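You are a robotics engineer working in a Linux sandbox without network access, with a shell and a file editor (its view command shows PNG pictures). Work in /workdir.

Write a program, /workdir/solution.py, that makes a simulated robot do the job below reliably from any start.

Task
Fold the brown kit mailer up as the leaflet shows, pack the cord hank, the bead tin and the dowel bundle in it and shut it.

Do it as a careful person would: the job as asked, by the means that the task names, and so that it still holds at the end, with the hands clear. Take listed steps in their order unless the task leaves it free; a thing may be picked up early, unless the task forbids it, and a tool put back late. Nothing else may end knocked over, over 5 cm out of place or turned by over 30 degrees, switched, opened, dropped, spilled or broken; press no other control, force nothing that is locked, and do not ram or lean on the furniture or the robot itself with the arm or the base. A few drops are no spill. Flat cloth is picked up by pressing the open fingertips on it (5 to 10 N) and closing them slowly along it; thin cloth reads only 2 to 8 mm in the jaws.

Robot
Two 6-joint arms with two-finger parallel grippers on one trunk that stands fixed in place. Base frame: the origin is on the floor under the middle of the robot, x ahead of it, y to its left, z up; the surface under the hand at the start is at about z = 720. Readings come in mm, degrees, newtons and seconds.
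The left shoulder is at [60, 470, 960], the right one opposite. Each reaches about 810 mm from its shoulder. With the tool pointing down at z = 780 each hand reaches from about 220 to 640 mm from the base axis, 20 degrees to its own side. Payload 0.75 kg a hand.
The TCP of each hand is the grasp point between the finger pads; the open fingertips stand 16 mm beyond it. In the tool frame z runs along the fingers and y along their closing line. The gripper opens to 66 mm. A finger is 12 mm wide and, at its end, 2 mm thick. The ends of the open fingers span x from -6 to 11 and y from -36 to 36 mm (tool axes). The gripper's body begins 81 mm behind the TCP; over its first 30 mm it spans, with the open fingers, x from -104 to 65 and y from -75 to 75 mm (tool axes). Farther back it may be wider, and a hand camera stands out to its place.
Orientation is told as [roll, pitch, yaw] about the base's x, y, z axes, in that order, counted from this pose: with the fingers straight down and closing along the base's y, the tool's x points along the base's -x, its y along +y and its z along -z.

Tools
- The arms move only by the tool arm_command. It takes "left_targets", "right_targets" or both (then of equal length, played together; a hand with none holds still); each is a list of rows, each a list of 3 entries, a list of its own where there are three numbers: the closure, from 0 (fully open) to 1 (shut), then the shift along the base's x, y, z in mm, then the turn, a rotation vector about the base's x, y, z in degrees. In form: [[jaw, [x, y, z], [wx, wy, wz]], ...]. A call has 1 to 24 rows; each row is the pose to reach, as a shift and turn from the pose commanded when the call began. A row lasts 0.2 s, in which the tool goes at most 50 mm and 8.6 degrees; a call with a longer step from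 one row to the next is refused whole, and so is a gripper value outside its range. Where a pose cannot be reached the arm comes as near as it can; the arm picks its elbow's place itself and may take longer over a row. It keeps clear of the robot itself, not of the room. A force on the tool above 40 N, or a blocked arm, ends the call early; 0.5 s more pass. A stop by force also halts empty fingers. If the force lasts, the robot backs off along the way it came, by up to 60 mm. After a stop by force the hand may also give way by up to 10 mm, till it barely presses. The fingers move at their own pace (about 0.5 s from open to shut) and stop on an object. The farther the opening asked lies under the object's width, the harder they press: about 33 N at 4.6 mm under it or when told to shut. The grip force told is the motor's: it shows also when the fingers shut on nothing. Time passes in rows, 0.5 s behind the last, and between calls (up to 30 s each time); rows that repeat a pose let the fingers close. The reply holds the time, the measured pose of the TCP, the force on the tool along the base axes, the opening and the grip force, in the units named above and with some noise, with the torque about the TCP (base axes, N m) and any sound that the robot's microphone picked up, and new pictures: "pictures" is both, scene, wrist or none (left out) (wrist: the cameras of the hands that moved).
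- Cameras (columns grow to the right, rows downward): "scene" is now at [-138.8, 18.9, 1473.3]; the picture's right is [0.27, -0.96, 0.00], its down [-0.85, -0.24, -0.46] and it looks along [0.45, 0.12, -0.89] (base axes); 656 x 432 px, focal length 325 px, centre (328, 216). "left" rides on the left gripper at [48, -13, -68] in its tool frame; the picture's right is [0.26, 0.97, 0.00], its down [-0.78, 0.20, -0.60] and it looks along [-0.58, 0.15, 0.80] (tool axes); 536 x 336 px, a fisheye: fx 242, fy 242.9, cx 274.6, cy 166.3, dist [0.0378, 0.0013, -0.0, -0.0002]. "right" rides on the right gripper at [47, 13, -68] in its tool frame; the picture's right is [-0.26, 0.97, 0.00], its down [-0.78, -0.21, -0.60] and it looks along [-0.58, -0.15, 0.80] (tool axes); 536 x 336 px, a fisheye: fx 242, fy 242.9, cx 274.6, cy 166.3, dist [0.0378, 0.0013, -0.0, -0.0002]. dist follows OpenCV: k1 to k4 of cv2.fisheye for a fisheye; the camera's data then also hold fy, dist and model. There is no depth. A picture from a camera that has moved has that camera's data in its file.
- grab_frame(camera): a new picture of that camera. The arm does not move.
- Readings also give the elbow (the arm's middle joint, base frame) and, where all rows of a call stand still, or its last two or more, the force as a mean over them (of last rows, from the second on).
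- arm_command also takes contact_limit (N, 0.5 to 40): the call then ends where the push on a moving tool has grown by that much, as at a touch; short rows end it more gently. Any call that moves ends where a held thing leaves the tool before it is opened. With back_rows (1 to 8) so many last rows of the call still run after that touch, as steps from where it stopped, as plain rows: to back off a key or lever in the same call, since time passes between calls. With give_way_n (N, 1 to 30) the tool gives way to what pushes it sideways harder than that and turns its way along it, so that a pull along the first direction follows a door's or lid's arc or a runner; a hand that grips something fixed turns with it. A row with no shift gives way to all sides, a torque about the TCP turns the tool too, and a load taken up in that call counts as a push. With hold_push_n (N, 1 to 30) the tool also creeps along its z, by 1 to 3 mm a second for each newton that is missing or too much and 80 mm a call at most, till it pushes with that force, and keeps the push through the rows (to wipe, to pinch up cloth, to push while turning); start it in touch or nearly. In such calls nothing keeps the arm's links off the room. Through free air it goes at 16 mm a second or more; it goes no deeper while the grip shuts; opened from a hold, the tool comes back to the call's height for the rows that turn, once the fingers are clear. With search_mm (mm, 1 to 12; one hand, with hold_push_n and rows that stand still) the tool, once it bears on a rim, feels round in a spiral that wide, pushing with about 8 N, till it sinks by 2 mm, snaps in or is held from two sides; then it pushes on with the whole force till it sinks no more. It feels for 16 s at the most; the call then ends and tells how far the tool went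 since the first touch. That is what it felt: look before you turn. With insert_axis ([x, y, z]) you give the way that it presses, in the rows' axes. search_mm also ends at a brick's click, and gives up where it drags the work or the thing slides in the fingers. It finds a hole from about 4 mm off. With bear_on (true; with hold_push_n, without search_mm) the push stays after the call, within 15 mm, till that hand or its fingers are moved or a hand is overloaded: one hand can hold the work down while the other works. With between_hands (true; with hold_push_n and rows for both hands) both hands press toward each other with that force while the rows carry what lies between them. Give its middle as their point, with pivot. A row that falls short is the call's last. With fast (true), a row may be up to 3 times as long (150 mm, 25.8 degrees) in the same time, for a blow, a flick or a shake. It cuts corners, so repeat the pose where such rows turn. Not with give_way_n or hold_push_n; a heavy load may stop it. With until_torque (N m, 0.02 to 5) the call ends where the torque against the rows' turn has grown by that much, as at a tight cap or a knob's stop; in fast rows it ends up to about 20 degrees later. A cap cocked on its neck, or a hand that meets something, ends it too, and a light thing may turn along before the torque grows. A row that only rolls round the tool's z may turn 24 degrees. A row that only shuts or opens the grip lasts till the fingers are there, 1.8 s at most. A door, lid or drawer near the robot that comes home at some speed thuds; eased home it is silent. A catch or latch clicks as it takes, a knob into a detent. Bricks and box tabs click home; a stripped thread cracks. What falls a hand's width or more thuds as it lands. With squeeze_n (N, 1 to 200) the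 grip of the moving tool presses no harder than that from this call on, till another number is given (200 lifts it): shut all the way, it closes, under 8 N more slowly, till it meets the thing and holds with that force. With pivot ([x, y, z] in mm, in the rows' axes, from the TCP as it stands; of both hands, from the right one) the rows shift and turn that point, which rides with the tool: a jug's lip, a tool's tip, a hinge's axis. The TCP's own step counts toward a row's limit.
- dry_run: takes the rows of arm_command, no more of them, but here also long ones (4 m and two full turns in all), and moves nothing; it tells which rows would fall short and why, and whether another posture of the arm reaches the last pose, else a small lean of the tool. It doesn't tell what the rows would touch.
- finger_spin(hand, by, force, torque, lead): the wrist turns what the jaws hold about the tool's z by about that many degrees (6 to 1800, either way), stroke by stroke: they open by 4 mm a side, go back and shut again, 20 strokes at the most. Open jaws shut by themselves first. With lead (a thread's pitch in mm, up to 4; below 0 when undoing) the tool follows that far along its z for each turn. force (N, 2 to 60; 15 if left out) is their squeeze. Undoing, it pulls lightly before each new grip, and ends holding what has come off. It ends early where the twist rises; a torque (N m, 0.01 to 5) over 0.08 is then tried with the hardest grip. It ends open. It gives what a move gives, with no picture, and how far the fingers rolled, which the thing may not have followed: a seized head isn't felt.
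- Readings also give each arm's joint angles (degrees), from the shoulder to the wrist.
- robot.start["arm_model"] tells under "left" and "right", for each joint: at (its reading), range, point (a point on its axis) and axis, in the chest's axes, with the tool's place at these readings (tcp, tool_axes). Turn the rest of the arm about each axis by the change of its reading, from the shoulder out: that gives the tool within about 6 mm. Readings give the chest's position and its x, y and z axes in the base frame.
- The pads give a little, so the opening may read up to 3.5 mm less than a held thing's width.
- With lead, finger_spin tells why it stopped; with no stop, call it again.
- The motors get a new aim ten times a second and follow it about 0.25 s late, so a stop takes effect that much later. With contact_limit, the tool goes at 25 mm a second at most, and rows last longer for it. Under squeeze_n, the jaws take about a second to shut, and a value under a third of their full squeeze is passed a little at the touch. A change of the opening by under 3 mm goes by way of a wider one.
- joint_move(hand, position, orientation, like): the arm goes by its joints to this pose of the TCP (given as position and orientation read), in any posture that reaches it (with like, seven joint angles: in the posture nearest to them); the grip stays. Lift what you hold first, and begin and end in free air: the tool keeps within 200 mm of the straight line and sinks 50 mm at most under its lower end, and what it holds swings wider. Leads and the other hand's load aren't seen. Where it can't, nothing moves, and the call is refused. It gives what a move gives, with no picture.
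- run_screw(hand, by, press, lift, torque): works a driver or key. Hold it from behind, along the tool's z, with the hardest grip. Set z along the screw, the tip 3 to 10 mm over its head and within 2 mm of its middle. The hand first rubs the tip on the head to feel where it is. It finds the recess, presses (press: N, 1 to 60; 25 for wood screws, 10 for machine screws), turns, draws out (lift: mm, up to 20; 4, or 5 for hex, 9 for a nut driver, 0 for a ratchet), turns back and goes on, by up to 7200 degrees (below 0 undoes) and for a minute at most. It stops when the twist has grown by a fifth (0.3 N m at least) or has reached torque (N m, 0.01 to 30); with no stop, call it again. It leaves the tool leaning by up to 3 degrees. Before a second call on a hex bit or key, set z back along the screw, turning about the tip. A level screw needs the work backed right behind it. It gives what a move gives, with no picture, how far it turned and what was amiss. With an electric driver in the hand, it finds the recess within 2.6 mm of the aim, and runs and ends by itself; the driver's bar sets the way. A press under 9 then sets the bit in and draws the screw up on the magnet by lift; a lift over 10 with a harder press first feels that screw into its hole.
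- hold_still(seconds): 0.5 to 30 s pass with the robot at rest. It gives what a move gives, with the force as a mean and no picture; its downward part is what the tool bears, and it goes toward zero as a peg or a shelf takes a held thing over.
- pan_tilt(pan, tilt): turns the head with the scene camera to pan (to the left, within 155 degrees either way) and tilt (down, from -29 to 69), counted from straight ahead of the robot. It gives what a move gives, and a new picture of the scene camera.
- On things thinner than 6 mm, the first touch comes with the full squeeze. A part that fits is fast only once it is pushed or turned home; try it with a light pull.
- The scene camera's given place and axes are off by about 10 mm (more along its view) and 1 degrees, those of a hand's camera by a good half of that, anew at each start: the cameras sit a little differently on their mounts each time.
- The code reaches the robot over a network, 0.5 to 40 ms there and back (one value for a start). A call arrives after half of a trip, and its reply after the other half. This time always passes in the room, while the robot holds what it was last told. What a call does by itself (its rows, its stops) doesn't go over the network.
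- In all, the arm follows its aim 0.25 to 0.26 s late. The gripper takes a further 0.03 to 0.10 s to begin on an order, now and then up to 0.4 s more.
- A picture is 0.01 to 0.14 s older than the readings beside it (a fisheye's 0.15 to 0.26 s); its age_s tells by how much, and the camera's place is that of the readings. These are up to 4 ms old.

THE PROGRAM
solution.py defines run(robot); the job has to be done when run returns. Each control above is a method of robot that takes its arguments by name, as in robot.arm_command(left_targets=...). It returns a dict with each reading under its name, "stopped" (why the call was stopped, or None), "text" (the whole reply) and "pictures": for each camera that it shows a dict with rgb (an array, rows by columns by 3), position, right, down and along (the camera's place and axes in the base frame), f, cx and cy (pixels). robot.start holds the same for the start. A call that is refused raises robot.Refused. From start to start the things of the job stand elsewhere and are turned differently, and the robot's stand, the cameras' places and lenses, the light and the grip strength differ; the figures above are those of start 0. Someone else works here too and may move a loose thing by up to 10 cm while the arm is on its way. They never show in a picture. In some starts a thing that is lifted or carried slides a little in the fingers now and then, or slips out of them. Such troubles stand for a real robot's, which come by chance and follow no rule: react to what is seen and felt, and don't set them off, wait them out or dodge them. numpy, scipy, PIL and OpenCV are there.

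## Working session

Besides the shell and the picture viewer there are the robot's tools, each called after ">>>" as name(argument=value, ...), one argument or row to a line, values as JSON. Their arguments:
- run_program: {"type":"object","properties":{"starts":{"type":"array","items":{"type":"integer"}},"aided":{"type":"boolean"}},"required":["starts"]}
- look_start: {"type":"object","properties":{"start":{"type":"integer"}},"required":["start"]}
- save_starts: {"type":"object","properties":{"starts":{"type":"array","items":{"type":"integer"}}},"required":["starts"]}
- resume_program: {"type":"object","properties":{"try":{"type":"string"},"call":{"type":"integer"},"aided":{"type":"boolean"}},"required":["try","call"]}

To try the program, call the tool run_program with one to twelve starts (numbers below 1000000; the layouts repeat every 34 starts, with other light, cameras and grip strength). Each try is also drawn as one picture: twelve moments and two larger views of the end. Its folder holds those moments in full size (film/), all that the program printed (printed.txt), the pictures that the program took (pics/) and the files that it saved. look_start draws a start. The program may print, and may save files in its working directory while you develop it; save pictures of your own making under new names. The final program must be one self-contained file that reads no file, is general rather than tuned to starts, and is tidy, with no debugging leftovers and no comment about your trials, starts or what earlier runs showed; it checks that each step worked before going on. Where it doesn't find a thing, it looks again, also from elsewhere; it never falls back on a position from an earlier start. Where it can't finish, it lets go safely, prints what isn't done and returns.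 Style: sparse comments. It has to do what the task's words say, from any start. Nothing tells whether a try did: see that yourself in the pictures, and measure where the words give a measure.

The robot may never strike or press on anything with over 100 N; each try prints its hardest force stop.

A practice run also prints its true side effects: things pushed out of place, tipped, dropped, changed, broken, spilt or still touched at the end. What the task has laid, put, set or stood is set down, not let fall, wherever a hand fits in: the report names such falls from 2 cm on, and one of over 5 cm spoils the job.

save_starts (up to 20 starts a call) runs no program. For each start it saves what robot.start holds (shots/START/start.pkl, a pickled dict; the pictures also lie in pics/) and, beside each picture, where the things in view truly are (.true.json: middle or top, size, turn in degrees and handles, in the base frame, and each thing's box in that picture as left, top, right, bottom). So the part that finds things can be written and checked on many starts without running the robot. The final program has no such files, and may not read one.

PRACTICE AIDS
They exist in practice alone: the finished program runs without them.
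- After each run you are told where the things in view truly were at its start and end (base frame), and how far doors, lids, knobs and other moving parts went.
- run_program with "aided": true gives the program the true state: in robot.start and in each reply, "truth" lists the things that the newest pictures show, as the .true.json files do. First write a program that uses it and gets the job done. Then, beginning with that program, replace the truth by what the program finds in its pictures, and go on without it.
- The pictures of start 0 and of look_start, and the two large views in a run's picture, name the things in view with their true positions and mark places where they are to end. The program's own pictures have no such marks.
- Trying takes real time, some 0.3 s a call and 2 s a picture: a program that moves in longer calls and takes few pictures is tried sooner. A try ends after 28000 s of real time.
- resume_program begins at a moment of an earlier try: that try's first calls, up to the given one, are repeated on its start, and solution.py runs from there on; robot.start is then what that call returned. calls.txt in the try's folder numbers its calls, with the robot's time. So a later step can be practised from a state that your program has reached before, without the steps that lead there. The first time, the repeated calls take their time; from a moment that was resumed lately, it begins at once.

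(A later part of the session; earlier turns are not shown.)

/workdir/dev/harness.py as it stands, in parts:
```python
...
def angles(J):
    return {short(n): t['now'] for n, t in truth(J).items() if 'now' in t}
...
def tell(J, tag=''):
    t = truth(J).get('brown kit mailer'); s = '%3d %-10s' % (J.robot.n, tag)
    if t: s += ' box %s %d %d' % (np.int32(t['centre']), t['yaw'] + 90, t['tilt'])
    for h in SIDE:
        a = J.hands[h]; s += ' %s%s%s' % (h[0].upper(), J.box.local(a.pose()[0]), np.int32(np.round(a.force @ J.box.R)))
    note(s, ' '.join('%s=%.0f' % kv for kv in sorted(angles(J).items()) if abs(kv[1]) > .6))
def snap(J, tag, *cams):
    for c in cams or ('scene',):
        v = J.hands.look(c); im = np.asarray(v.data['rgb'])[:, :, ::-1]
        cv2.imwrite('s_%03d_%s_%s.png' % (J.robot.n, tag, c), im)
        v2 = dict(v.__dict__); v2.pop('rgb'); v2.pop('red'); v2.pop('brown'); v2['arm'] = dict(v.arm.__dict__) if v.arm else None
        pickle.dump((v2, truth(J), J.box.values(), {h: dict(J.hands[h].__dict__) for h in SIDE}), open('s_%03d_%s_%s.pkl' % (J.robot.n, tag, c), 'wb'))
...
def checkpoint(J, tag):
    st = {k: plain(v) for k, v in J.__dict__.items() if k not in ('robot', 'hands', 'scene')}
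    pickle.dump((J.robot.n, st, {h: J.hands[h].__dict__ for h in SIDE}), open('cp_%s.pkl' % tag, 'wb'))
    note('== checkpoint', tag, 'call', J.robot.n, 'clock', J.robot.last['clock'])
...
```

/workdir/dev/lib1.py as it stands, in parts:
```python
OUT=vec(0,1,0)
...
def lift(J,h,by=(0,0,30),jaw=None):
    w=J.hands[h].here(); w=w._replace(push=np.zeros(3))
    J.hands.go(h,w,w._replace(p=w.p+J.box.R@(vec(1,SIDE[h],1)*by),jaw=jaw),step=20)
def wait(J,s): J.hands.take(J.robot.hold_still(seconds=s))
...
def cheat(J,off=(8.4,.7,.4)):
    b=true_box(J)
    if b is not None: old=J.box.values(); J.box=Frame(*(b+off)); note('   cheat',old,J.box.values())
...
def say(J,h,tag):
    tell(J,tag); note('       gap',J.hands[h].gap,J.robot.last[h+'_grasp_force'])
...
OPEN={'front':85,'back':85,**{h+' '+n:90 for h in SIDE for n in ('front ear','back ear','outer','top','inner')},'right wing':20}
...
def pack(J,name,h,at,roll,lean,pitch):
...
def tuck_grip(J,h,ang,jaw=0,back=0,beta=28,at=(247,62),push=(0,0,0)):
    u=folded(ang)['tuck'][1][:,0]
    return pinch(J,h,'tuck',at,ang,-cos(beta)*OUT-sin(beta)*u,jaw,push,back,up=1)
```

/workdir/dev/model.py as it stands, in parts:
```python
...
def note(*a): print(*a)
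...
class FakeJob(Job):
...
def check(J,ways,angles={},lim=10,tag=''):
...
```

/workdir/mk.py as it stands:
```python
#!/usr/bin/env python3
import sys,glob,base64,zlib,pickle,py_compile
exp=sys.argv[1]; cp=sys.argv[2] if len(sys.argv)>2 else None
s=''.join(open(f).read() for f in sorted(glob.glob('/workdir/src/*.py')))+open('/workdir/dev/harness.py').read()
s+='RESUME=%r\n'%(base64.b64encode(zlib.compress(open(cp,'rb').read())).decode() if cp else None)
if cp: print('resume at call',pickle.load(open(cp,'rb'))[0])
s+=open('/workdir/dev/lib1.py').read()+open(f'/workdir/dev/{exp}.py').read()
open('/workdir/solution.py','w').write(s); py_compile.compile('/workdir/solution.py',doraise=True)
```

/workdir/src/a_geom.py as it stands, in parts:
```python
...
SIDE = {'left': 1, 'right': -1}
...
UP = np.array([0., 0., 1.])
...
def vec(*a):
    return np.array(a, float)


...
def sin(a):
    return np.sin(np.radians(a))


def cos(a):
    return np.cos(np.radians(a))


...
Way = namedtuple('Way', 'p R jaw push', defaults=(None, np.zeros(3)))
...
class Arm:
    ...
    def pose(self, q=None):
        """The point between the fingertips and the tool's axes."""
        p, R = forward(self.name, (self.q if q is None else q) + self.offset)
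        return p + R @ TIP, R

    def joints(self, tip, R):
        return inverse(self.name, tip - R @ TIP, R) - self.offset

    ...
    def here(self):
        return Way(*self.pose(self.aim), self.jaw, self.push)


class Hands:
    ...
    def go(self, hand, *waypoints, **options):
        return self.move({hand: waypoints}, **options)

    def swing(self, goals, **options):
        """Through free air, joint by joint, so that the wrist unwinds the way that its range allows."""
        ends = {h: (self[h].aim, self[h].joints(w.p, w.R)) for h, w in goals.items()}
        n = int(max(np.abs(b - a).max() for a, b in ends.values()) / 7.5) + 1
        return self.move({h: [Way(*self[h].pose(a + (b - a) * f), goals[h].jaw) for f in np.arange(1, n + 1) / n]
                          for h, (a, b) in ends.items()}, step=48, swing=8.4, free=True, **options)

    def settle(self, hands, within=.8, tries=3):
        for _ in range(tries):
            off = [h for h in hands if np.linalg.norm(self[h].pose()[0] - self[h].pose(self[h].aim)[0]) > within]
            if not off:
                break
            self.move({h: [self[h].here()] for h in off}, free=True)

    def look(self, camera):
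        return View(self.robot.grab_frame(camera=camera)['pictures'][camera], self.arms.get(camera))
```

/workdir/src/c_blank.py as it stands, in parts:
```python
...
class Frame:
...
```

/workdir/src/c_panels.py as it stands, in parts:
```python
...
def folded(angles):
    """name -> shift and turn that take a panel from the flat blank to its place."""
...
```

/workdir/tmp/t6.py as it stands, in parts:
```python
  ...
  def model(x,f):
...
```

```bash
cd /workdir; cat >> dev/lib1.py <<'E'
def grab_wall(J,h):
    H=J.hands; P=J.pose
    def G(z,jaw,y=90): return P(h,(-22,y,z),8,22,180,jaw)
    H.swing({h:G(130,30,190)}); H.go(h,G(100,30),G(75,30),free=True); H.settle([h]); H.go(h,G(44,30),free=True); H.go(h,G(44,0),rest=3,squeeze_n=30); say(J,h,'grabbed')
def drop_wall(J,h):
    H=J.hands; w=H[h].here(); H.go(h,w._replace(jaw=28),rest=2); H.go(h,w._replace(p=w.p+J.box.R@vec(-12,0,45),jaw=28),J.pose(h,(-60,200,140),8,22,180,28))
def fold_tuck(J,h,A,top=135):
    H=J.hands
    def T(t,jaw=0,back=0): return tuck_grip(J,h,dict(A,tuck=t),jaw,back,21)
    H.swing({h:T(0,44,90)}); H.go(h,T(0,44,30),free=True); H.settle([h]); H.go(h,T(0,44),free=True); H.go(h,T(0),rest=3,squeeze_n=33); say(J,h,'pinched')
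    for part in ((15,30,45),(60,75,90),(105,120,top)):
        H.go(h,*[T(t) for t in part]); say(J,h,'t%d'%part[-1])
    wait(J,2); H.go(h,*[T(t) for t in (120,105,90,78)]); tell(J,'back'); H.go(h,T(78,30),rest=2); H.go(h,T(78,30,70)); tell(J,'off')
def fold_wing(J,h,A,top=150):
    H=J.hands; n=h+' wing'
    def W(e,f=1.5,d=38,off=2):
        p,R=folded(dict(A,**{n:e}))[n]; q=(p+R@vec(162,SIDE[h]*(82+d),-off))*vec(1,SIDE[h],1)
        return J.pose(h,q,65,0,180,0,push=f*R[:,2]*vec(1,SIDE[h],1))
    H.swing({h:W(0,0,120,25)}); H.go(h,W(0,0,38,22),free=True)
    for part in ((0,20,45),(65,90),(110,130,top)):
        H.go(h,*[W(e) for e in part],step=15); tell(J,'w%d'%part[-1])
    wait(J,3); H.go(h,*[W(e,0) for e in (125,100,75)],W(75,0,38,60),step=25); tell(J,'off')
def vee(J,h,eps,theta,s=30,lam=50,y=55,B=86,extra=0):
    hinge=vec(54+58*cos(B),y,1.4+58*sin(B)); corner=hinge+104.7*vec(-cos(eps),0,sin(eps)); half=(180-theta)/2; b=vec(cos(eps+half),0,-sin(eps+half))
    fl=vec(1,SIDE[h],1); z=fl*(cos(lam)*b-sin(lam)*OUT); c=vec(sin(eps+half),0,cos(eps+half))*SIDE[h]
    return Way(J.box(fl*(corner+s*cos(half)*b)),J.box.R@np.c_[np.cross(c,z),c,z],2*s*sin(half)+3.5+extra)
E
cat > dev/x22.py <<'E'
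def main(J):
    H=J.hands; P=J.pose; h='left'; cheat(J)
    def D(z,d=0): return P(h,(0,87,z),8,22,0,0,push=(0,0,-d))
    H.go(h,D(100),D(70),free=True); H.settle([h])
    H.go(h,D(63,8),D(63,15),D(63,21),step=3,rest=4); say(J,h,'top')
    H.go(h,D(62),D(100)); tell(J,'up'); H.swing({h:P(h,(-60,280,200),10,0,0,66)}); cheat(J)
    pack(J,'bead tin','left',(22,35),180,-3,25); cheat(J)
    pack(J,'dowel bundle','right',(-15,0),90,5,3); cheat(J)
    snap(J,'packed','scene'); checkpoint(J,'packed')
    A=dict(OPEN,back=84)
    grab_wall(J,'right'); fold_tuck(J,'left',A); fold_wing(J,'left',A); drop_wall(J,'right'); cheat(J)
    grab_wall(J,'left'); fold_wing(J,'right',A); drop_wall(J,'left')
    H.swing({h:P(h,(-60,280,200),10,0,0,66) for h in SIDE}); snap(J,'flaps','scene'); cheat(J); tell(J,'flaps'); checkpoint(J,'flaps')
E
cat > tmp/t1.py <<'E'
exec(open('/workdir/dev/model.py').read()); exec(open('/workdir/dev/lib1.py').read())
J=FakeJob(Frame(410,5,0))
A=dict(OPEN,back=86); A['right wing']=A['left wing']=88
for h in SIDE:
  for eps,th in ((94,77),(94,110),(70,110),(45,110),(30,110),(20,110)):
    a=dict(A,tuck=th,lid=94-eps); w=vee(J,h,eps,th)
    check(J,{h:w},a,tag='  %d %d %s'%(eps,w.jaw,J.hands[h].joints(w.p,w.R)),lim=8)
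E
python3 tmp/t1.py | cut -c1-200; ./mk.py x22 runs/054_start14/cp_box.pkl
```

```text
  94 50 [ 25.6  60.4  49.6  66.9  90.8 -49.7] |l m10 f+/lid 0 f+/lwing 7 f-/tuck 0
  94 37 [ 26.8  52.2  61.9  61.9  79.1 -65. ] |l m18 f+/lid 0 f+/lwing 7 f-/tuck 0
  70 37 [ 31.5  36.8  88.6  64.3  55.2 -91.2] |l m33 f+/lid 0 f+/lwing 7 f-/tuck 0
  45 37 [  38.2   29.4  108.8   89.7   32.2 -133.6] |l m24 f+/lid 0 f+/lwing 7 f-/tuck 0
  30 37 [  42.7   30.1  117.2  127.3   28.5 -179.4] |l m-4 f+/lid 0 f+/lwing 7 f-/tuck 0
  20 37 [ 45.5  32.9 120.8 150.7  34.  152.4] |l m23 f+/lid 0 f+/lwing 7 f-/front 7 f-/tuck 0 f-/ltop 7 f-/linner 8
  94 50 [ 26.5  61.7  46.9  67.2  90.5 -48.1] |r m8 f+/tuck 0 f-/lid 0 f-/rwing 7
  94 37 [ 27.7  53.2  59.8  62.   78.8 -63.7] |r m17 f+/tuck 0 f-/lid 0 f-/rwing 7
  70 37 [ 32.6  37.6  87.   64.2  54.8 -89.9] |r m32 f+/tuck 0 f-/lid 0 f-/rwing 7
  45 37 [  39.3   30.2  107.3   89.2   31.5 -132.1] |r m23 f+/tuck 0 f-/lid 0 f-/rwing 7
  30 37 [  43.8   30.8  115.5  127.6   27.4 -178.6] |r m-4 f+/tuck 0 f-/lid 0 f-/rwing 7
  20 37 [ 46.6  33.5 119.1 151.6  32.8 152.5] |r m23 f+/front 7 f+/tuck 0 f+/rtop 7 f+/rinner 8 f-/lid 0 f-/rwing 7
resume at call 234
```

>>> resume_program(
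  try="054_start14",
  call=234,
  aided=true,
)

```text
start 14: the program ran to its end; ended at 608 s after 103 calls; force stops 0; side effects: none; picture: runs/057_start14/film.png
truly, at the start (base frame, mm): brown kit mailer middle [343.0, 16.0, 721.0], turned -91.0 degrees; cord hank middle [587.0, 211.0, 730.0], turned -115.0 degrees; brown kit mailer inside top [347.0, 16.0, 723.0], turned -91.0 degrees; bead tin middle [462.0, 215.0, 730.0], turned 17.0 degrees; dowel bundle middle [479.0, -205.0, 728.0], turned -31.0 degrees; brown kit mailer right back ear middle [423.0, -99.0, 721.0], turned to 0.0 degrees (shut 90.0, open 0.0); brown kit mailer right outer wall middle [341.0, -107.0, 721.0], turned to -0.0 degrees (shut 90.0, open 0.0); brown kit mailer right wall top middle [340.0, -139.0, 721.0], turned to 0.0 degrees (shut 90.0, open 0.0); brown kit mailer right inner wall middle [339.0, -171.0, 721.0], turned to 0.0 degrees (shut 90.0, open 0.0); brown kit mailer right lid wing middle [506.0, -91.0, 721.0], turned to 0.0 degrees (shut 90.0, open 0.0); brown kit mailer back wall middle [427.0, 14.0, 721.0], turned to -0.0 degrees (shut 90.0, open 0.0); brown kit mailer right front ear middle [259.0, -96.0, 721.0], turned to -0.0 degrees (shut 90.0, open 0.0); brown kit mailer left wall top middle [347.0, 171.0, 721.0], turned to 0.0 degrees (shut 90.0, open 0.0); brown kit mailer left inner wall middle [347.0, 202.0, 721.0], turned to 0.0 degrees (shut 90.0, open 0.0); brown kit mailer left outer wall middle [346.0, 138.0, 721.0], turned to -0.0 degrees (shut 90.0, open 0.0); brown kit mailer lid middle [508.0, 12.0, 721.0], turned to -0.0 degrees (shut 90.0, open 0.0)
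truly, at the end (base frame, mm): brown kit mailer middle [417.0, 7.0, 721.0], turned -87.0 degrees; cord hank middle [587.0, 211.0, 730.0], turned -115.0 degrees; brown kit mailer inside top [421.0, 7.0, 723.0], turned -87.0 degrees; bead tin middle [436.0, 47.0, 733.0], turned 135.0 degrees; dowel bundle middle [402.0, 8.0, 731.0], turned 94.0 degrees; yellow cord peg middle [377.0, 367.0, 730.0], turned -90.0 degrees; brown kit mailer left lid wing middle [479.0, 114.0, 832.0], turned to -1.0 degrees (shut 90.0, open 0.0); brown kit mailer right lid wing middle [485.0, -92.0, 832.0], turned to 13.7 degrees (shut 90.0, open 0.0); brown kit mailer left wall top middle [412.0, 97.0, 780.0], turned to 88.0 degrees (shut 90.0, open 0.0); brown kit mailer right wall top middle [422.0, -83.0, 780.0], turned to 84.1 degrees (shut 90.0, open 0.0); brown kit mailer right front ear middle [389.0, -85.0, 751.0], turned to 89.4 degrees (shut 90.0, open 0.0); brown kit mailer left front ear middle [379.0, 95.0, 751.0], turned to 89.4 degrees (shut 90.0, open 0.0); brown kit mailer left outer wall middle [412.0, 100.0, 751.0], turned to 89.5 degrees (shut 90.0, open 0.0); yellow swag cord middle [289.0, 435.0, 724.0]; brown kit mailer right outer wall middle [423.0, -87.0, 751.0], turned to 89.5 degrees (shut 90.0, open 0.0); brown kit mailer left inner wall middle [412.0, 93.0, 751.0], turned to 91.3 degrees (shut 90.0, open 0.0)
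truly, parts that move: brown kit mailer right back ear turns from 90 (shut) to 0 (open) degrees: 0 at the start, 0 to 89.4 on the way, 89.4 at the end; brown kit mailer right outer wall turns from 90 (shut) to 0 (open) degrees: -0 at the start, -0 to 89.5 on the way, 89.5 at the end; brown kit mailer right wall top turns from 90 (shut) to 0 (open) degrees: 0 at the start, 0 to 88.7 on the way, 84.1 at the end; brown kit mailer right inner wall turns from 90 (shut) to 0 (open) degrees: 0 at the start, 0 to 95.1 on the way, 95.1 at the end; brown kit mailer right lid wing turns from 90 (shut) to 0 (open) degrees: 0 at the start, 0 to 20.6 on the way, 13.7 at the end; brown kit mailer back wall turns from 90 (shut) to 0 (open) degrees: -0 at the start, -0 to 83.9 on the way, 83.9 at the end; brown kit mailer right front ear turns from 90 (shut) to 0 (open) degrees: -0 at the start, -0 to 89.4 on the way, 89.4 at the end; brown kit mailer left wall top turns from 90 (shut) to 0 (open) degrees: 0 at the start, 0 to 89.3 on the way, 88 at the end
```

```bash
cd /workdir; cat > dev/o.sh <<'E'
#!/bin/bash
# compact view of the last run's notes
d=$(ls -d /workdir/runs/* | tail -1); [ -n "$2" ] && d=$(ls -d /workdir/runs/$2_*)
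sed -E "s/ [lr](${1:-XX})=-?[0-9]+//g; s/ +/ /g" $d/out.txt | cut -c1-200; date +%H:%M
E
chmod +x dev/o.sh; dev/o.sh 'BE|FE|I|O|T'
```

```text
 cheat [420.4 7.7 2.4] [418.4 6.7 3.4]
239 top box [410 7 722] 3 0 L[-5.2 85.5 61.6][ 0 1 25] R[ -61. -275.1 204.5][ 6 3 -2] B=84 F=84
 gap 0.0 21.3
240 up box [409 8 721] 3 0 L[-3. 83.6 97.4][ 2 -2 -6] R[ -61.1 -275.2 204.6][ 6 3 -2] B=84 F=84
 cheat [418.4 6.7 3.4] [417.4 8.7 3.4]
[array([ 41.2, 27.4, 101.9, -33.5, 35.2, -121.3]), array([ 43.1, 30.4, 96.5, -34.8, 44.2, -105.8])]
room 46.62195065772235
248 at box [409 8 721] 3 0 L[ 82.3 201. 8. ][-6 3 5] R[ -60.9 -277.5 205.3][ 3 1 -1] B=84 rW=21
249 grip box [409 8 721] 3 0 L[ 83.3 200.2 5.6][-6 3 5] R[ -60.8 -277.5 205.4][ 4 2 -1] B=84 rW=21
 gap 42.9 15.9
256 over box [409 8 721] 3 0 L[-3.7 34.8 90.1][ 6 -13 -4] R[ -61. -277.8 206.2][ 2 0 -1] B=84 F=84
 gap 42.9 16.1
257 down box [409 8 721] 3 0 L[23.6 34. 11.9][-5 9 4] R[ -61. -277.8 206.3][ 2 1 -1] B=84 F=84
 gap 42.9 15.5
259 out box [409 8 721] 3 0 L[-48.4 226.9 125.2][ 3 -7 -3] R[ -61. -277.9 206.4][ 1 0 -1] F=84 rW=21
 bead tin (array([23.8, 33.8, 13. ]), np.float64(129.0), 0)
 cheat [417.4 8.7 3.4] [417.4 8.7 3.4]
[array([31. , 42.4, 68.9, -4.1, 68.4, 72.9]), array([ 27.9, 44.5, 65. , 6. , 73.4, -113.7])]
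room 25.75693659957212
269 at box [409 8 721] 3 0 L[-59.2 276.8 209.2][ 2 -1 -3] R[ 96.6 -221.8 13.5][1 1 4] B=84 rW=21
270 grip box [409 8 721] 3 0 L[-59.1 276.6 209.5][ 1 -1 -4] R[ 93.2 -223.9 4.3][-3 -1 2] B=84 rW=21
 gap 24.3 16.3
276 over box [409 8 721] 3 0 L[-58.6 276.2 210.6][ 2 -1 -2] R[-37.8 -0.3 93.7][ 7 9 -1] B=84 F=84
 gap 24.0 15.9
277 down box [409 8 721] 3 0 L[-58.6 276.3 211. ][ 1 -1 -2] R[-14.4 -2.3 9. ][-10 -12 5] B=84 F=84
 gap 24.3 16.3
279 out box [409 8 721] 3 0 L[-58.5 276.3 211.3][ 1 -1 -2] R[ -51.5 -232.1 119.1][ 8 6 -2] F=84 rW=21
 dowel bundle (array([-13.1, -2.3, 11. ]), np.float64(89.0), 0)
 cheat [417.4 8.7 3.4] [417.4 8.7 3.4]
== checkpoint packed call 282 clock 491.2
290 grabbed box [408 11 731] 3 6 L[-58.5 276.3 212.3][ 1 -1 -1] R[-25. -91.1 42.6][-3 -5 4] B=84 F=84 rW=21
 gap 8.6 26.6
297 pinched box [409 12 731] 3 6 L[ 76.8 61.6 193.1][-2 2 2] R[-24.6 -90.8 42.6][-3 -3 4] B=84 F=84 Lid=-4 Tuck=2 rW=21
 gap 1.9 27.1
298 t45 box [409 11 728] 2 4 L[ 51.3 64.4 188.3][ 6 -4 -1] R[-24.4 -90.6 42.5][-1 -2 4] F=84 Lid=6 Tuck=36 rW=21
 gap 1.9 27.1
299 t90 box [411 8 723] 2 1 L[ 47.5 70.8 169.1][1 2 9] R[-24.1 -90.8 42.5][-2 -2 4] F=84 Lid=5 Tuck=82 rW=21
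 gap 1.9 27.1
300 t135 box [412 7 721] 1 0 L[ 63.1 71.3 153.6][-5 5 12] R[-23.9 -91.1 42.5][-2 -3 4] F=84 Tuck=135 lW=-6 rW=21
 gap 2.2 26.1
302 back box [412 7 721] 1 0 L[ 47.1 72. 169.1][1 0 0] R[-23.9 -91.1 42.5][-2 -2 5] F=84 Lid=7 Tuck=69 lW=-2 rW=21
304 off box [410 9 727] 2 3 L[ 21.1 132.4 177.7][ 5 -4 -7] R[-23.8 -91.2 42.4][-1 -3 5] B=84 F=84 Lid=1 lW=-1 rW=21
308 w45 box [411 10 729] 2 5 L[ 36.4 108.5 109. ][ 8 -4 -7] R[-23.4 -91.5 42.2][-1 -1 4] F=84 lW=1
309 w90 box [411 10 729] 2 5 L[ 25.2 84.4 111.5][-4 4 3] R[-23.4 -91.5 42.2][-2 -1 4] lW=1
310 w150 box [411 10 730] 2 5 L[ 47.9 55. 110.6][-7 6 4] R[-23.3 -91.6 42.1][-1 -1 4] Lid=-1 lW=-6
312 off box [412 10 730] 2 5 L[ 45.3 153. 109.4][ 7 -3 -8] R[-23.2 -91.5 42.1][ 0 -2 3] F=84 lW=-1 rW=21
 cheat [417.4 8.7 3.4] [420.4 9.7 1.4]
323 grabbed box [412 8 731] 1 6 L[-22.6 91.7 45.1][-4 6 9] R[ -54.4 -202.6 143.3][ 2 3 -2] B=84 F=84 Lid=-1 lW=-1
 gap 9.0 26.7
328 w45 box [413 6 732] 1 6 L[-21.5 90.2 45.3][-2 3 8] R[ 32.2 -114.2 93.6][10 4 -8] rW=20
329 w90 box [413 6 732] 1 6 L[-21.5 90.1 45.3][-1 2 8] R[ 21.3 -91.2 94.1][-4 -3 -1] rW=20
330 w150 box [418 7 733] 3 7 L[-20.6 91.1 45.1][-2 3 6] R[ 44.2 -61.9 95.5][-8 -5 4] rW=6
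332 off box [417 6 733] 3 7 L[-20.5 90.8 45.1][-2 1 7] R[ 43.1 -162.1 93.3][ 9 4 -8] F=84 rW=14
 cheat [420.4 9.7 1.4] [425.4 7.7 3.4]
337 flaps box [417 7 721] 3 0 L[-53.4 282. 201.6][ 1 -2 -6] R[ -69.5 -281. 196.3][ 9 4 -2] lW=-1 rW=14
== checkpoint flaps call 337 clock 608.3
20:18
```

```bash
cd /workdir; python3 - <<'E'
s=open('/workdir/dev/lib1.py').read()
s=s.replace("def G(z,jaw,y=90): return P(h,(-22,y,z),8,22,180,jaw)","def G(z,jaw,y=90,f=0): return P(h,(-22,y,z),0,22,180,jaw,push=(0,0,-f))")
s=s.replace("H.go(h,G(44,0),rest=3,squeeze_n=30); say(J,h,'grabbed')","H.go(h,G(44,0),rest=3,squeeze_n=20); H.go(h,G(44,0,f=8)); say(J,h,'grabbed')")
s=s.replace("H=J.hands; w=H[h].here(); H.go(h,w._replace(jaw=28),rest=2)","H=J.hands; w=H[h].here()._replace(push=np.zeros(3)); H.go(h,w,w._replace(jaw=28),rest=2)")
s=s.replace("R@vec(162,SIDE[h]*(82+d),-off)","R@vec(172,SIDE[h]*(82+d),-off)")
s=s.replace("c=vec(sin(eps+half),0,cos(eps+half))*SIDE[h]","c=-vec(sin(eps+half),0,cos(eps+half))*SIDE[h]")
open('/workdir/dev/lib1.py','w').write(s)
E
cat > dev/x23.py <<'E'
def main(J):
    H=J.hands; P=J.pose; h='left'; cheat(J)
    A=dict(OPEN,back=84)
    grab_wall(J,'right'); fold_tuck(J,'left',A); fold_wing(J,'left',A); drop_wall(J,'right'); cheat(J)
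    grab_wall(J,'left'); fold_wing(J,'right',A); drop_wall(J,'left')
    H.swing({h:P(h,(-60,280,200),10,0,0,66) for h in SIDE}); snap(J,'flaps','scene'); cheat(J); tell(J,'flaps'); checkpoint(J,'flaps')
    h='left'
    w=vee(J,h,95,77,extra=14); H.swing({h:w._replace(p=w.p-90*w.R[:,2])}); H.go(h,w._replace(p=w.p-35*w.R[:,2]),free=True); H.settle([h]); H.go(h,w); tell(J,'vee')
    for e,t in ((92,95),(85,108),(70,110),(55,110),(42,112),(32,112),(21,112)):
        H.go(h,vee(J,h,e,t,B=np.interp(e,[60,95],[88,84])),step=10); say(J,h,'e%d'%e)
    checkpoint(J,'vee')
    def L(e,pitch,jaw,f=0,lean=45): return P(h,(55-72*cos(e)+1.4*sin(e),50,60+72*sin(e)+1.4*cos(e)),lean,pitch,-90,jaw,push=(0,0,-f),finger=vec(1,0,0))
    note(H[h].here().R.round(2),L(20,30,40).R.round(2))
E
./mk.py x23 runs/057_start14/cp_packed.pkl
```

```text
resume at call 282
```

>>> resume_program(
  try="057_start14",
  call=282,
  aided=true,
)

```text
start 14: the program ran to its end; ended at 624 s after 67 calls; force stops 0; side effects: kit box lid is still touched; kit box flap is still touched; picture: runs/058_start14/film.png
truly, at the start (base frame, mm): brown kit mailer middle [343.0, 16.0, 721.0], turned -91.0 degrees; cord hank middle [587.0, 211.0, 730.0], turned -115.0 degrees; brown kit mailer inside top [347.0, 16.0, 723.0], turned -91.0 degrees; bead tin middle [462.0, 215.0, 730.0], turned 17.0 degrees; dowel bundle middle [479.0, -205.0, 728.0], turned -31.0 degrees; brown kit mailer right back ear middle [423.0, -99.0, 721.0], turned to 0.0 degrees (shut 90.0, open 0.0); brown kit mailer right outer wall middle [341.0, -107.0, 721.0], turned to -0.0 degrees (shut 90.0, open 0.0); brown kit mailer right wall top middle [340.0, -139.0, 721.0], turned to 0.0 degrees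 (shut 90.0, open 0.0); brown kit mailer right inner wall middle [339.0, -171.0, 721.0], turned to 0.0 degrees (shut 90.0, open 0.0); brown kit mailer right lid wing middle [506.0, -91.0, 721.0], turned to 0.0 degrees (shut 90.0, open 0.0); brown kit mailer back wall middle [427.0, 14.0, 721.0], turned to -0.0 degrees (shut 90.0, open 0.0); brown kit mailer right front ear middle [259.0, -96.0, 721.0], turned to -0.0 degrees (shut 90.0, open 0.0); brown kit mailer left wall top middle [347.0, 171.0, 721.0], turned to 0.0 degrees (shut 90.0, open 0.0); brown kit mailer left inner wall middle [347.0, 202.0, 721.0], turned to 0.0 degrees (shut 90.0, open 0.0); brown kit mailer left outer wall middle [346.0, 138.0, 721.0], turned to -0.0 degrees (shut 90.0, open 0.0); brown kit mailer lid middle [508.0, 12.0, 721.0], turned to -0.0 degrees (shut 90.0, open 0.0)
truly, at the end (base frame, mm): brown kit mailer middle [386.0, 11.0, 721.0], turned -85.0 degrees; cord hank middle [587.0, 211.0, 730.0], turned -115.0 degrees; brown kit mailer inside top [389.0, 11.0, 723.0], turned -85.0 degrees; bead tin middle [406.0, 46.0, 733.0], turned 134.0 degrees; dowel bundle middle [372.0, 7.0, 731.0], turned 94.0 degrees; brown kit mailer left wall top middle [378.0, 101.0, 780.0], turned to 90.2 degrees (shut 90.0, open 0.0); brown kit mailer left lid wing middle [385.0, 114.0, 808.0], turned to -11.2 degrees (shut 90.0, open 0.0); brown kit mailer left front ear middle [345.0, 98.0, 751.0], turned to 89.4 degrees (shut 90.0, open 0.0); brown kit mailer left inner wall middle [379.0, 97.0, 751.0], turned to 89.1 degrees (shut 90.0, open 0.0); brown kit mailer tuck flap middle [346.0, 8.0, 802.0], turned to 118.5 degrees (shut 90.0, open 0.0); brown kit mailer left outer wall middle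 [378.0, 104.0, 751.0], turned to 89.4 degrees (shut 90.0, open 0.0); brown kit mailer lid middle [392.0, 12.0, 804.0], turned to 61.3 degrees (shut 90.0, open 0.0); brown kit mailer front wall middle [329.0, 7.0, 750.0], turned to 84.1 degrees (shut 90.0, open 0.0); brown kit mailer back wall middle [439.0, 15.0, 751.0], turned to 91.3 degrees (shut 90.0, open 0.0); brown kit mailer right wall top middle [393.0, -79.0, 779.0], turned to 92.4 degrees (shut 90.0, open 0.0); brown kit mailer right front ear middle [360.0, -81.0, 751.0], turned to 89.4 degrees (shut 90.0, open 0.0)
truly, parts that move: brown kit mailer right back ear turns from 90 (shut) to 0 (open) degrees: 0 at the start, 0 to 89.8 on the way, 89.5 at the end; brown kit mailer right outer wall turns from 90 (shut) to 0 (open) degrees: -0 at the start, -0 to 90.3 on the way, 89.5 at the end; brown kit mailer right wall top turns from 90 (shut) to 0 (open) degrees: 0 at the start, 0 to 92.4 on the way, 92.4 at the end; brown kit mailer right inner wall turns from 90 (shut) to 0 (open) degrees: 0 at the start, 0 to 92.5 on the way, 92.4 at the end; brown kit mailer right lid wing turns from 90 (shut) to 0 (open) degrees: 0 at the start, 0 to 38.2 on the way, 20.3 at the end; brown kit mailer back wall turns from 90 (shut) to 0 (open) degrees: -0 at the start, -0 to 91.3 on the way, 91.3 at the end; brown kit mailer right front ear turns from 90 (shut) to 0 (open) degrees: -0 at the start, -0 to 89.8 on the way, 89.4 at the end; brown kit mailer left wall top turns from 90 (shut) to 0 (open) degrees: 0 at the start, 0 to 90.2 on the way, 90.2 at the end
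```

```bash
cd /workdir; dev/o.sh 'BE|FE|I|O|T'
```

```text
 cheat [417.4 8.7 3.4] [417.4 8.7 3.4]
288 grabbed box [409 9 721] 3 0 L[-58.4 276.4 212.3][ 3 -1 0] R[-21.2 -90. 44.1][ 4 6 13] B=84 F=84 rW=21
 gap 9.0 18.2
295 pinched box [409 9 721] 3 0 L[ 75.8 60.2 194.4][-3 2 3] R[-21.3 -90.1 44.2][ 3 3 12] B=84 F=84 Lid=-2 rW=21
 gap 1.9 27.1
296 t45 box [409 9 721] 3 0 L[ 44.7 59.1 190.8][ 6 -6 1] R[-21.3 -90. 44.2][ 2 4 11] B=84 F=84 Lid=3 Tuck=38 rW=21
 gap 2.2 27.3
297 t90 box [409 9 721] 3 0 L[ 34.3 58.1 168.2][-2 -2 7] R[-21.3 -90. 44.2][ 2 4 11] F=84 Lid=1 Tuck=87 rW=21
 gap 2.2 27.5
298 t135 box [409 9 722] 3 0 L[ 44.3 58.4 143.5][-6 2 6] R[-21.3 -90.1 44.1][ 2 3 11] F=84 Lid=-2 Tuck=134 rW=21
 gap 2.2 27.3
300 back box [408 9 721] 3 0 L[ 34.6 59.1 174.2][ 0 -5 0] R[-21.4 -90. 44.1][-1 -3 10] F=84 Lid=1 Tuck=77 rW=21
302 off box [408 9 722] 3 0 L[ 18.1 130.4 177.6][ 5 -4 -7] R[-21.5 -90.1 44. ][ 0 -2 10] B=84 F=84 Lid=1 rW=21
306 w45 box [405 10 724] 5 1 L[ 43.3 113.3 119.1][10 -3 -7] R[-21.8 -90.1 43.9][ 0 -2 11] F=84 lW=19 rW=21
307 w90 box [403 10 723] 6 1 L[ 35. 89.9 122.5][-3 6 3] R[-22.3 -89.8 44. ][ 0 0 10] F=84 Lid=9 lW=16 rW=21
308 w150 box [406 8 723] 4 1 L[ 54.2 59.5 120.1][-5 6 4] R[-22. -90.8 44. ][ 0 1 12] F=84 Lid=7 Tuck=75 lW=19 rW=20
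310 off box [398 10 721] 8 0 L[ 44.7 152.5 118.5][ 7 -4 -7] R[-23.4 -89.4 43.5][ 1 3 12] B=91 F=84 lW=7 rW=20
 cheat [417.4 8.7 3.4] [406.4 10.7 8.4]
322 grabbed box [395 12 721] 8 0 L[-22. 91.2 43.5][ 0 -3 13] R[ -66. -199.1 144.8][ 2 3 -2] B=91 F=84 Lid=1 Tuck=74 lW=7 rW=20
 gap 9.0 18.7
327 w45 box [395 12 721] 8 0 L[-21.9 91.1 43.4][ 1 0 13] R[ 38.4 -114.5 108.1][12 2 -7] F=84 lW=7 rW=25
328 w90 box [392 11 722] 7 1 L[-22.1 91. 43.4][ 1 0 13] R[ 31.2 -99.2 108.9][ 8 -1 -4] lW=7 rW=38
329 w150 box [396 14 722] 9 0 L[-21.8 92.2 43. ][ 0 1 14] R[ 56. -71. 111.4][-7 -6 4] F=84 Lid=5 lW=7 rW=22
331 off box [386 9 721] 3 0 L[-23.2 90.7 42.8][ 0 0 13] R[ 46.3 -160.4 110.9][-9 -1 4] B=91 F=84 lW=7 rW=21
 cheat [406.4 10.7 8.4] [394.4 9.7 3.4]
336 flaps box [386 9 721] 3 0 L[-71.7 270. 205.1][ 2 -3 -6] R[ -21.7 -287.9 197.2][ 9 4 -1] lW=7 rW=21
== checkpoint flaps call 336 clock 606.2
342 vee box [386 9 721] 3 0 L[ 47.1 53.7 154.6][ 5 -3 0] R[ -22.6 -288.4 197.6][ 5 2 -1] B=91 F=84 Lid=1 Tuck=74 lW=7 rW=21
343 e92 box [386 9 721] 3 0 L[ 47.5 56.6 152.8][11 -7 -4] R[ -22.6 -288.4 197.6][ 4 1 -1] B=91 F=84 Lid=3 Tuck=78 lW=7 rW=21
 gap 44.2 0.2
344 e85 box [386 9 721] 3 0 L[ 38. 56.2 152.2][ 9 -6 0] R[ -22.7 -288.4 197.7][ 5 3 -1] B=91 F=84 Lid=8 Tuck=98 lW=7 rW=21
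 gap 39.4 0.9
345 e70 box [386 9 721] 3 0 L[ 13.9 56.4 142.7][ 9 -5 -2] R[ -22.7 -288.4 197.8][ 4 2 -1] B=91 F=84 Lid=14 Tuck=108 lW=7 rW=21
 gap 37.8 0.9
346 e55 box [386 11 722] 4 0 L[ -5.6 57. 131.6][ 7 -6 0] R[ -22.7 -288.4 197.8][4 2 0] B=91 F=84 Lid=28 Tuck=110 lW=7 rW=20
 gap 38.4 2.0
347 e42 box [386 11 722] 5 0 L[-16.8 56.8 120.1][ 4 -5 1] R[ -22.8 -288.5 197.9][ 4 2 -1] B=91 F=84 Lid=37 Tuck=116 lW=5
 gap 37.8 2.1
348 e32 box [386 11 721] 5 0 L[-25.9 55.9 104.8][ 1 -3 9] R[ -22.8 -288.5 197.9][ 4 1 -1] B=91 F=84 Lid=48 Tuck=119 lW=-2
 gap 38.1 3.0
349 e21 box [386 11 721] 5 0 L[-33.9 54.7 88. ][ 2 -2 7] R[ -22.7 -288.6 198.1][ 4 2 -2] B=91 F=84 Lid=61 Tuck=118 lW=-11
 gap 38.1 3.5
== checkpoint vee call 349 clock 624.2
[[-0.4 -0.8 0.4]
 [-0.7 -0.1 -0.7]
 [ 0.6 -0.6 -0.5]] [[ 0. -0.8 0.5]
 [-0.7 -0.4 -0.6]
 [ 0.7 -0.3 -0.6]]
20:24
```

```bash
cd /workdir; cat >> dev/lib1.py <<'E'
def grab_wall(J,h):
    H=J.hands; P=J.pose
    def G(z,y=79,f=0): return P(h,(-15,y,z),60,0,180,0,push=(0,-f/6,-f))
    H.swing({h:G(110,170)}); H.go(h,G(90,90),G(72),free=True); H.go(h,G(60),G(60,f=18),step=4); say(J,h,'grabbed')
def drop_wall(J,h):
    H=J.hands; w=H[h].here()._replace(push=np.zeros(3)); H.go(h,w,w._replace(p=w.p+20*UP),J.pose(h,(-40,190,110),60,0,180,0),step=25)
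def fold_wing(J,h,A,top=150):
    H=J.hands; n=h+' wing'
    def W(e,f=1,d=39,off=2):
        p,R=folded(dict(A,**{n:e}))[n]; q=(p+R@vec(164,SIDE[h]*(82+d),-off))*vec(1,SIDE[h],1)
        q[0]-=f*cos(e)*(22 if e<90 else 12)
        return J.pose(h,q,65,0,180,0,push=2*f*R[:,2]*vec(1,SIDE[h],1))
    H.swing({h:W(0,0,120,25)}); H.go(h,W(0,0,39,22),free=True)
    for part in ((0,20),(45,),(65,90),(110,130),(top,)):
        H.go(h,*[W(e) for e in part],step=15); tell(J,'w%d'%part[-1])
    wait(J,3); H.go(h,*[W(e,0) for e in (125,100,75)],W(75,0,38,60),step=25); tell(J,'off')
E
cat > dev/x23.py <<'E'
def main(J):
    H=J.hands; P=J.pose; h='left'; cheat(J)
    A=dict(OPEN,back=84)
    grab_wall(J,'right'); fold_tuck(J,'left',A); fold_wing(J,'left',A); drop_wall(J,'right'); cheat(J)
    grab_wall(J,'left'); fold_wing(J,'right',A); drop_wall(J,'left')
    H.swing({h:P(h,(-60,280,200),10,0,0,66) for h in SIDE}); snap(J,'flaps','scene'); cheat(J); tell(J,'flaps'); checkpoint(J,'flaps')
    h='left'; B=angles(J).get('B',86)
    w=vee(J,h,180-B,75,extra=14,B=B); H.swing({h:w._replace(p=w.p-90*w.R[:,2])}); H.go(h,w._replace(p=w.p-35*w.R[:,2]),free=True); H.settle([h]); H.go(h,w); tell(J,'vee')
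    for e,t in ((85,105),(70,108),(55,108),(42,110),(32,110),(19,110)):
        H.go(h,vee(J,h,e,t,B=89),step=10); say(J,h,'e%d'%e)
    checkpoint(J,'vee')
    def L(e,pitch,jaw,f=0,lean=45): return P(h,(55-72*cos(e)+1.4*sin(e),55,60+72*sin(e)+1.4*cos(e)),lean,pitch,90,jaw,push=(0,0,-f),finger=vec(1,0,0))
    def L(e,pitch,jaw,f=0):
        w=vee(J,h,55-pitch,110); w=w._replace(jaw=jaw); p=J.box(vec(55-74*cos(e)+1.4*sin(e),55*SIDE[h],60+74*sin(e)+1.4*cos(e)))
        return Way(p-w.R[:,1]*np.sign(w.R[:,1]@J.box.R[:,0])*jaw/2,w.R,jaw,vec(0,0,-f))
    for a in ((19,25,50,1),(16,10,64,2),(8,0,64,3),(0,0,64,5),(0,0,64,12)):
        H.go(h,L(*a),step=8); say(J,h,'L%d'%a[0])
    wait(J,3); H.go(h,L(0,0,64),L(25,0,64),step=10); lift(J,h,(0,120,60)); tell(J,'off'); wait(J,10); H.look('scene'); tell(J,'later'); checkpoint(J,'shut')
E
./mk.py x23 runs/057_start14/cp_packed.pkl;  python3 dev/dry.py
```

```text
resume at call 282
       gap 64.0 0.1
341 off        L[-43.5 175.  152.5][ 0 -1  0] R[ -60. -280.  200.][0 0 0] 
Traceback (most recent call last):
  File "/workdir/dev/dry.py", line 26, in <module>
    try: G['main'](J); print('dry run ok, %.0f s'%r.clock)
         ~~~~~~~~~^^^
  File "solution.py", line 881, in main
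    wait(J,3); H.go(h,L(0,0,64),L(25,0,64),step=10); lift(J,h,(0,120,60)); tell(J,'off'); wait(J,10); H.look('scene'); tell(J,'later'); checkpoint(J,'shut')
                                                                                                      ~~~~~~^^^^^^^^^
  File "solution.py", line 255, in look
    return View(self.robot.grab_frame(camera=camera)['pictures'][camera], self.arms.get(camera))
                ~~~~~~~~~~~~~~~~~~~~~^^^^^^^^^^^^^^^
  File "solution.py", line 652, in call
    r = getattr(s._r, k)(**kw); s.n += 1; s.last = dict(s.last, **r)
        ~~~~~~~^^^^^^^^^
AttributeError: 'R' object has no attribute 'grab_frame'
```

>>> resume_program(
  try="057_start14",
  call=282,
  aided=true,
)

```text
start 14: the program ran to its end; ended at 587 s after 53 calls; force stops 0; side effects: kit box lid is still touched; kit box flap is still touched; picture: runs/059_start14/film.png
truly, at the start (base frame, mm): brown kit mailer middle [343.0, 16.0, 721.0], turned -91.0 degrees; cord hank middle [587.0, 211.0, 730.0], turned -115.0 degrees; brown kit mailer inside top [347.0, 16.0, 723.0], turned -91.0 degrees; bead tin middle [462.0, 215.0, 730.0], turned 17.0 degrees; dowel bundle middle [479.0, -205.0, 728.0], turned -31.0 degrees; brown kit mailer right back ear middle [423.0, -99.0, 721.0], turned to 0.0 degrees (shut 90.0, open 0.0); brown kit mailer right outer wall middle [341.0, -107.0, 721.0], turned to -0.0 degrees (shut 90.0, open 0.0); brown kit mailer right wall top middle [340.0, -139.0, 721.0], turned to 0.0 degrees (shut 90.0, open 0.0); brown kit mailer right inner wall middle [339.0, -171.0, 721.0], turned to 0.0 degrees (shut 90.0, open 0.0); brown kit mailer right lid wing middle [506.0, -91.0, 721.0], turned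 to 0.0 degrees (shut 90.0, open 0.0); brown kit mailer back wall middle [427.0, 14.0, 721.0], turned to -0.0 degrees (shut 90.0, open 0.0); brown kit mailer right front ear middle [259.0, -96.0, 721.0], turned to -0.0 degrees (shut 90.0, open 0.0); brown kit mailer left wall top middle [347.0, 171.0, 721.0], turned to 0.0 degrees (shut 90.0, open 0.0); brown kit mailer left inner wall middle [347.0, 202.0, 721.0], turned to 0.0 degrees (shut 90.0, open 0.0); brown kit mailer left outer wall middle [346.0, 138.0, 721.0], turned to -0.0 degrees (shut 90.0, open 0.0); brown kit mailer lid middle [508.0, 12.0, 721.0], turned to -0.0 degrees (shut 90.0, open 0.0)
truly, at the end (base frame, mm): brown kit mailer middle [391.0, 11.0, 721.0], turned -77.0 degrees; cord hank middle [587.0, 211.0, 730.0], turned -115.0 degrees; brown kit mailer inside top [395.0, 12.0, 723.0], turned -77.0 degrees; bead tin middle [407.0, 52.0, 733.0], turned 142.0 degrees; dowel bundle middle [379.0, 8.0, 731.0], turned 102.0 degrees; brown kit mailer left lid wing middle [380.0, 114.0, 810.0], turned to -0.9 degrees (shut 90.0, open 0.0); brown kit mailer left wall top middle [372.0, 99.0, 779.0], turned to 92.9 degrees (shut 90.0, open 0.0); brown kit mailer tuck flap middle [357.0, 4.0, 814.0], turned to 116.4 degrees (shut 90.0, open 0.0); brown kit mailer left front ear middle [340.0, 92.0, 751.0], turned to 89.4 degrees (shut 90.0, open 0.0); brown kit mailer left inner wall middle [373.0, 96.0, 751.0], turned to 86.8 degrees (shut 90.0, open 0.0); brown kit mailer lid middle [403.0, 14.0, 810.0], turned to 55.5 degrees (shut 90.0, open 0.0); brown kit mailer left outer wall middle [371.0, 103.0, 751.0], turned to 89.5 degrees (shut 90.0, open 0.0); brown kit mailer front wall middle [336.0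, -1.0, 750.0], turned to 85.1 degrees (shut 90.0, open 0.0); brown kit mailer back wall middle [444.0, 23.0, 751.0], turned to 89.5 degrees (shut 90.0, open 0.0); brown kit mailer right lid wing middle [408.0, -66.0, 793.0], turned to 98.7 degrees (shut 90.0, open 0.0); brown kit mailer right wall top middle [411.0, -77.0, 779.0], turned to 92.4 degrees (shut 90.0, open 0.0)
truly, parts that move: brown kit mailer right back ear turns from 90 (shut) to 0 (open) degrees: 0 at the start, 0 to 90.5 on the way, 89.4 at the end; brown kit mailer right outer wall turns from 90 (shut) to 0 (open) degrees: -0 at the start, -0 to 90.5 on the way, 89.5 at the end; brown kit mailer right wall top turns from 90 (shut) to 0 (open) degrees: 0 at the start, 0 to 94 on the way, 92.4 at the end; brown kit mailer right inner wall turns from 90 (shut) to 0 (open) degrees: 0 at the start, 0 to 91.3 on the way, 86.7 at the end; brown kit mailer right lid wing turns from 90 (shut) to 0 (open) degrees: 0 at the start, 0 to 172 on the way, 98.7 at the end; brown kit mailer back wall turns from 90 (shut) to 0 (open) degrees: -0 at the start, -0 to 91.3 on the way, 89.5 at the end; brown kit mailer right front ear turns from 90 (shut) to 0 (open) degrees: -0 at the start, -0 to 90.5 on the way, 89.4 at the end; brown kit mailer left wall top turns from 90 (shut) to 0 (open) degrees: 0 at the start, 0 to 94 on the way, 92.9 at the end
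```

```bash
cd /workdir; dev/o.sh 'BE|FE|I|O|T' | grep -v gap
```

```text
 cheat [417.4 8.7 3.4] [417.4 8.7 3.4]
286 grabbed box [411 10 721] 3 0 L[-58.4 276.3 212.2][ 1 -1 0] R[-15.7 -81.4 61.5][-4 -8 30] B=84 F=84 rW=21
290 pinched box [411 10 721] 3 0 L[ 76.2 61. 193.6][-3 2 3] R[-15.6 -80.9 61.2][-3 -8 30] B=84 F=84 Lid=-1 rW=21
291 t45 box [411 10 721] 3 0 L[ 46.1 59.6 190.3][ 6 -6 0] R[-15.4 -80.6 61.2][-3 -8 29] B=84 F=84 Lid=3 Tuck=37 rW=21
292 t90 box [411 11 721] 3 0 L[ 35.5 59.2 168.2][ 0 -4 7] R[-15.4 -80.5 61.2][-2 -6 30] F=84 Lid=1 Tuck=86 rW=21
293 t135 box [411 11 721] 3 0 L[ 45.7 59.8 143.1][-6 1 7] R[-15.4 -80.3 61.2][-3 -7 30] F=84 Lid=-2 Tuck=134 rW=21
295 back box [411 11 721] 3 0 L[ 35.4 59.8 174.1][-2 -4 1] R[-15.1 -79.9 61.2][-1 -5 29] F=84 Lid=2 Tuck=75 rW=21
297 off box [411 11 721] 3 0 L[ 18.2 132.2 176.2][ 6 -4 -8] R[-15.1 -79.8 61.2][-2 -5 29] B=84 F=84 Lid=1 rW=21
301 w20 box [401 14 721] 8 0 L[ 33.4 120. 110.3][10 -2 -7] R[-17. -77.4 60.9][ 0 -3 27] lW=16 rW=21
302 w45 box [401 14 721] 8 0 L[ 25.1 112.8 112.6][10 -2 -7] R[-17. -77.3 60.9][ 0 -3 26] lW=14 rW=21
303 w90 box [401 14 721] 8 0 L[ 33.3 89.8 116. ][-3 6 6] R[-17. -77.3 60.7][ 0 -1 27] Lid=9 lW=14 rW=21
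304 w130 box [401 14 721] 8 0 L[ 48.2 64.4 114.2][-5 6 4] R[-17.1 -77.3 60.7][ 0 -3 26] Lid=5 Tuck=74 lW=12 rW=21
305 w150 box [401 14 721] 8 0 L[ 58.5 54.7 111.6][-6 5 4] R[-17.1 -77.3 60.6][-1 -2 26] B=91 Lid=2 Tuck=74 lW=6 rW=21
307 off box [395 15 721] 11 0 L[ 44.6 153. 110.9][ 7 -4 -8] R[-18.1 -75.8 60.7][ 1 -1 25] F=85 Lid=2 lW=6 rW=21
 cheat [417.4 8.7 3.4] [403.4 12.7 11.4]
311 grabbed box [395 12 721] 11 0 L[-15.6 77.9 60.4][-3 6 24] R[ -58.6 -190.9 106.7][ 6 1 -7] B=91 F=85 Lid=1 Tuck=74 lW=6
314 w20 box [395 11 721] 11 0 L[-15.6 77.7 60.3][-2 7 24] R[ 34.3 -118.4 108.6][12 0 -6] lW=6 rW=32
315 w45 box [395 11 721] 11 0 L[-15.5 77.7 60.3][-4 7 25] R[ 25.9 -112.2 111.4][11 0 -6] lW=6 rW=45
316 w90 box [395 11 721] 11 0 L[-15.5 77.7 60.3][-2 5 24] R[ 26.5 -86.4 115.4][-9 -6 4] lW=6 rW=92
317 w130 box [395 11 721] 11 0 L[-15.6 77.6 60.3][-2 4 23] R[ 37.8 -56.9 114.7][-11 -4 4] Lid=-7 Tuck=74 lW=6 rW=159
318 w150 box [395 11 721] 11 0 L[-15.5 77.6 60.3][-3 4 23] R[ 54.5 -51.1 112.4][-13 -4 4] Lid=-8 Tuck=74 lW=6 rW=172
320 off box [395 11 721] 11 0 L[-15.2 77.1 60.2][-2 5 24] R[ 45.3 -153.3 114.8][-8 -1 3] B=86 F=85 lW=6 rW=99
 cheat [403.4 12.7 11.4] [403.4 11.7 11.4]
324 flaps box [395 11 721] 11 0 L[-58.7 280.3 203.7][ 2 -2 -4] R[ -64.4 -273.9 200. ][10 3 -2] lW=6 rW=99
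== checkpoint flaps call 324 clock 572.0
330 vee box [395 11 721] 11 0 L[ 48. 54.9 153.4][ 1 -1 2] R[ -65.2 -274.4 200.6][ 7 2 -3] B=86 F=85 Tuck=74 lW=6 rW=99
331 e85 box [393 10 721] 12 0 L[ 35.8 56. 147.2][ 8 -6 -2] R[ -65.3 -274.5 200.7][ 7 2 -3] B=86 F=85 Lid=9 Tuck=105 lW=6 rW=99
332 e70 box [390 10 721] 13 0 L[ 15.9 56.8 140.3][ 8 -6 0] R[ -65.4 -274.4 200.8][ 6 2 -2] B=88 F=85 Lid=14 Tuck=116 lW=6 rW=99
333 e55 box [390 10 722] 13 0 L[ -5.5 55. 129.9][ 5 -8 0] R[ -65.6 -274.3 200.9][ 6 1 -2] B=89 F=85 Lid=28 Tuck=116 lW=6 rW=99
334 e42 box [390 10 722] 13 0 L[-23. 53.1 113. ][ 2 -4 4] R[ -65.6 -274.3 201. ][ 5 2 -1] B=89 F=85 Lid=44 Tuck=116 lW=6 rW=99
335 e32 box [391 11 721] 13 0 L[-30.4 53.3 99. ][-1 -4 7] R[ -65.7 -274.3 201. ][ 5 2 -3] B=90 F=85 Lid=56 Tuck=116 lW=-1 rW=99
Traceback (most recent call last):
 File "solution.py", line 695, in run
 try: main(J)
 ~~~~^^^
 File "solution.py", line 873, in main
 H.go(h,vee(J,h,e,t,B=89),step=10); say(J,h,'e%d'%e)
 ~~~~^^^^^^^^^^^^^^^^^^^^^^^^^^^^^
 File "solution.py", line 238, in go
 return self.move({hand: waypoints}, **options)
 ~~~~~~~~~^^^^^^^^^^^^^^^^^^^^^^^^^^^^^^
 File "solution.py", line 197, in move
 raise Trouble("a place is out of the %s hand's reach" % arm.name)
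<run_path>.Trouble: a place is out of the left hand's reach

20:29
```

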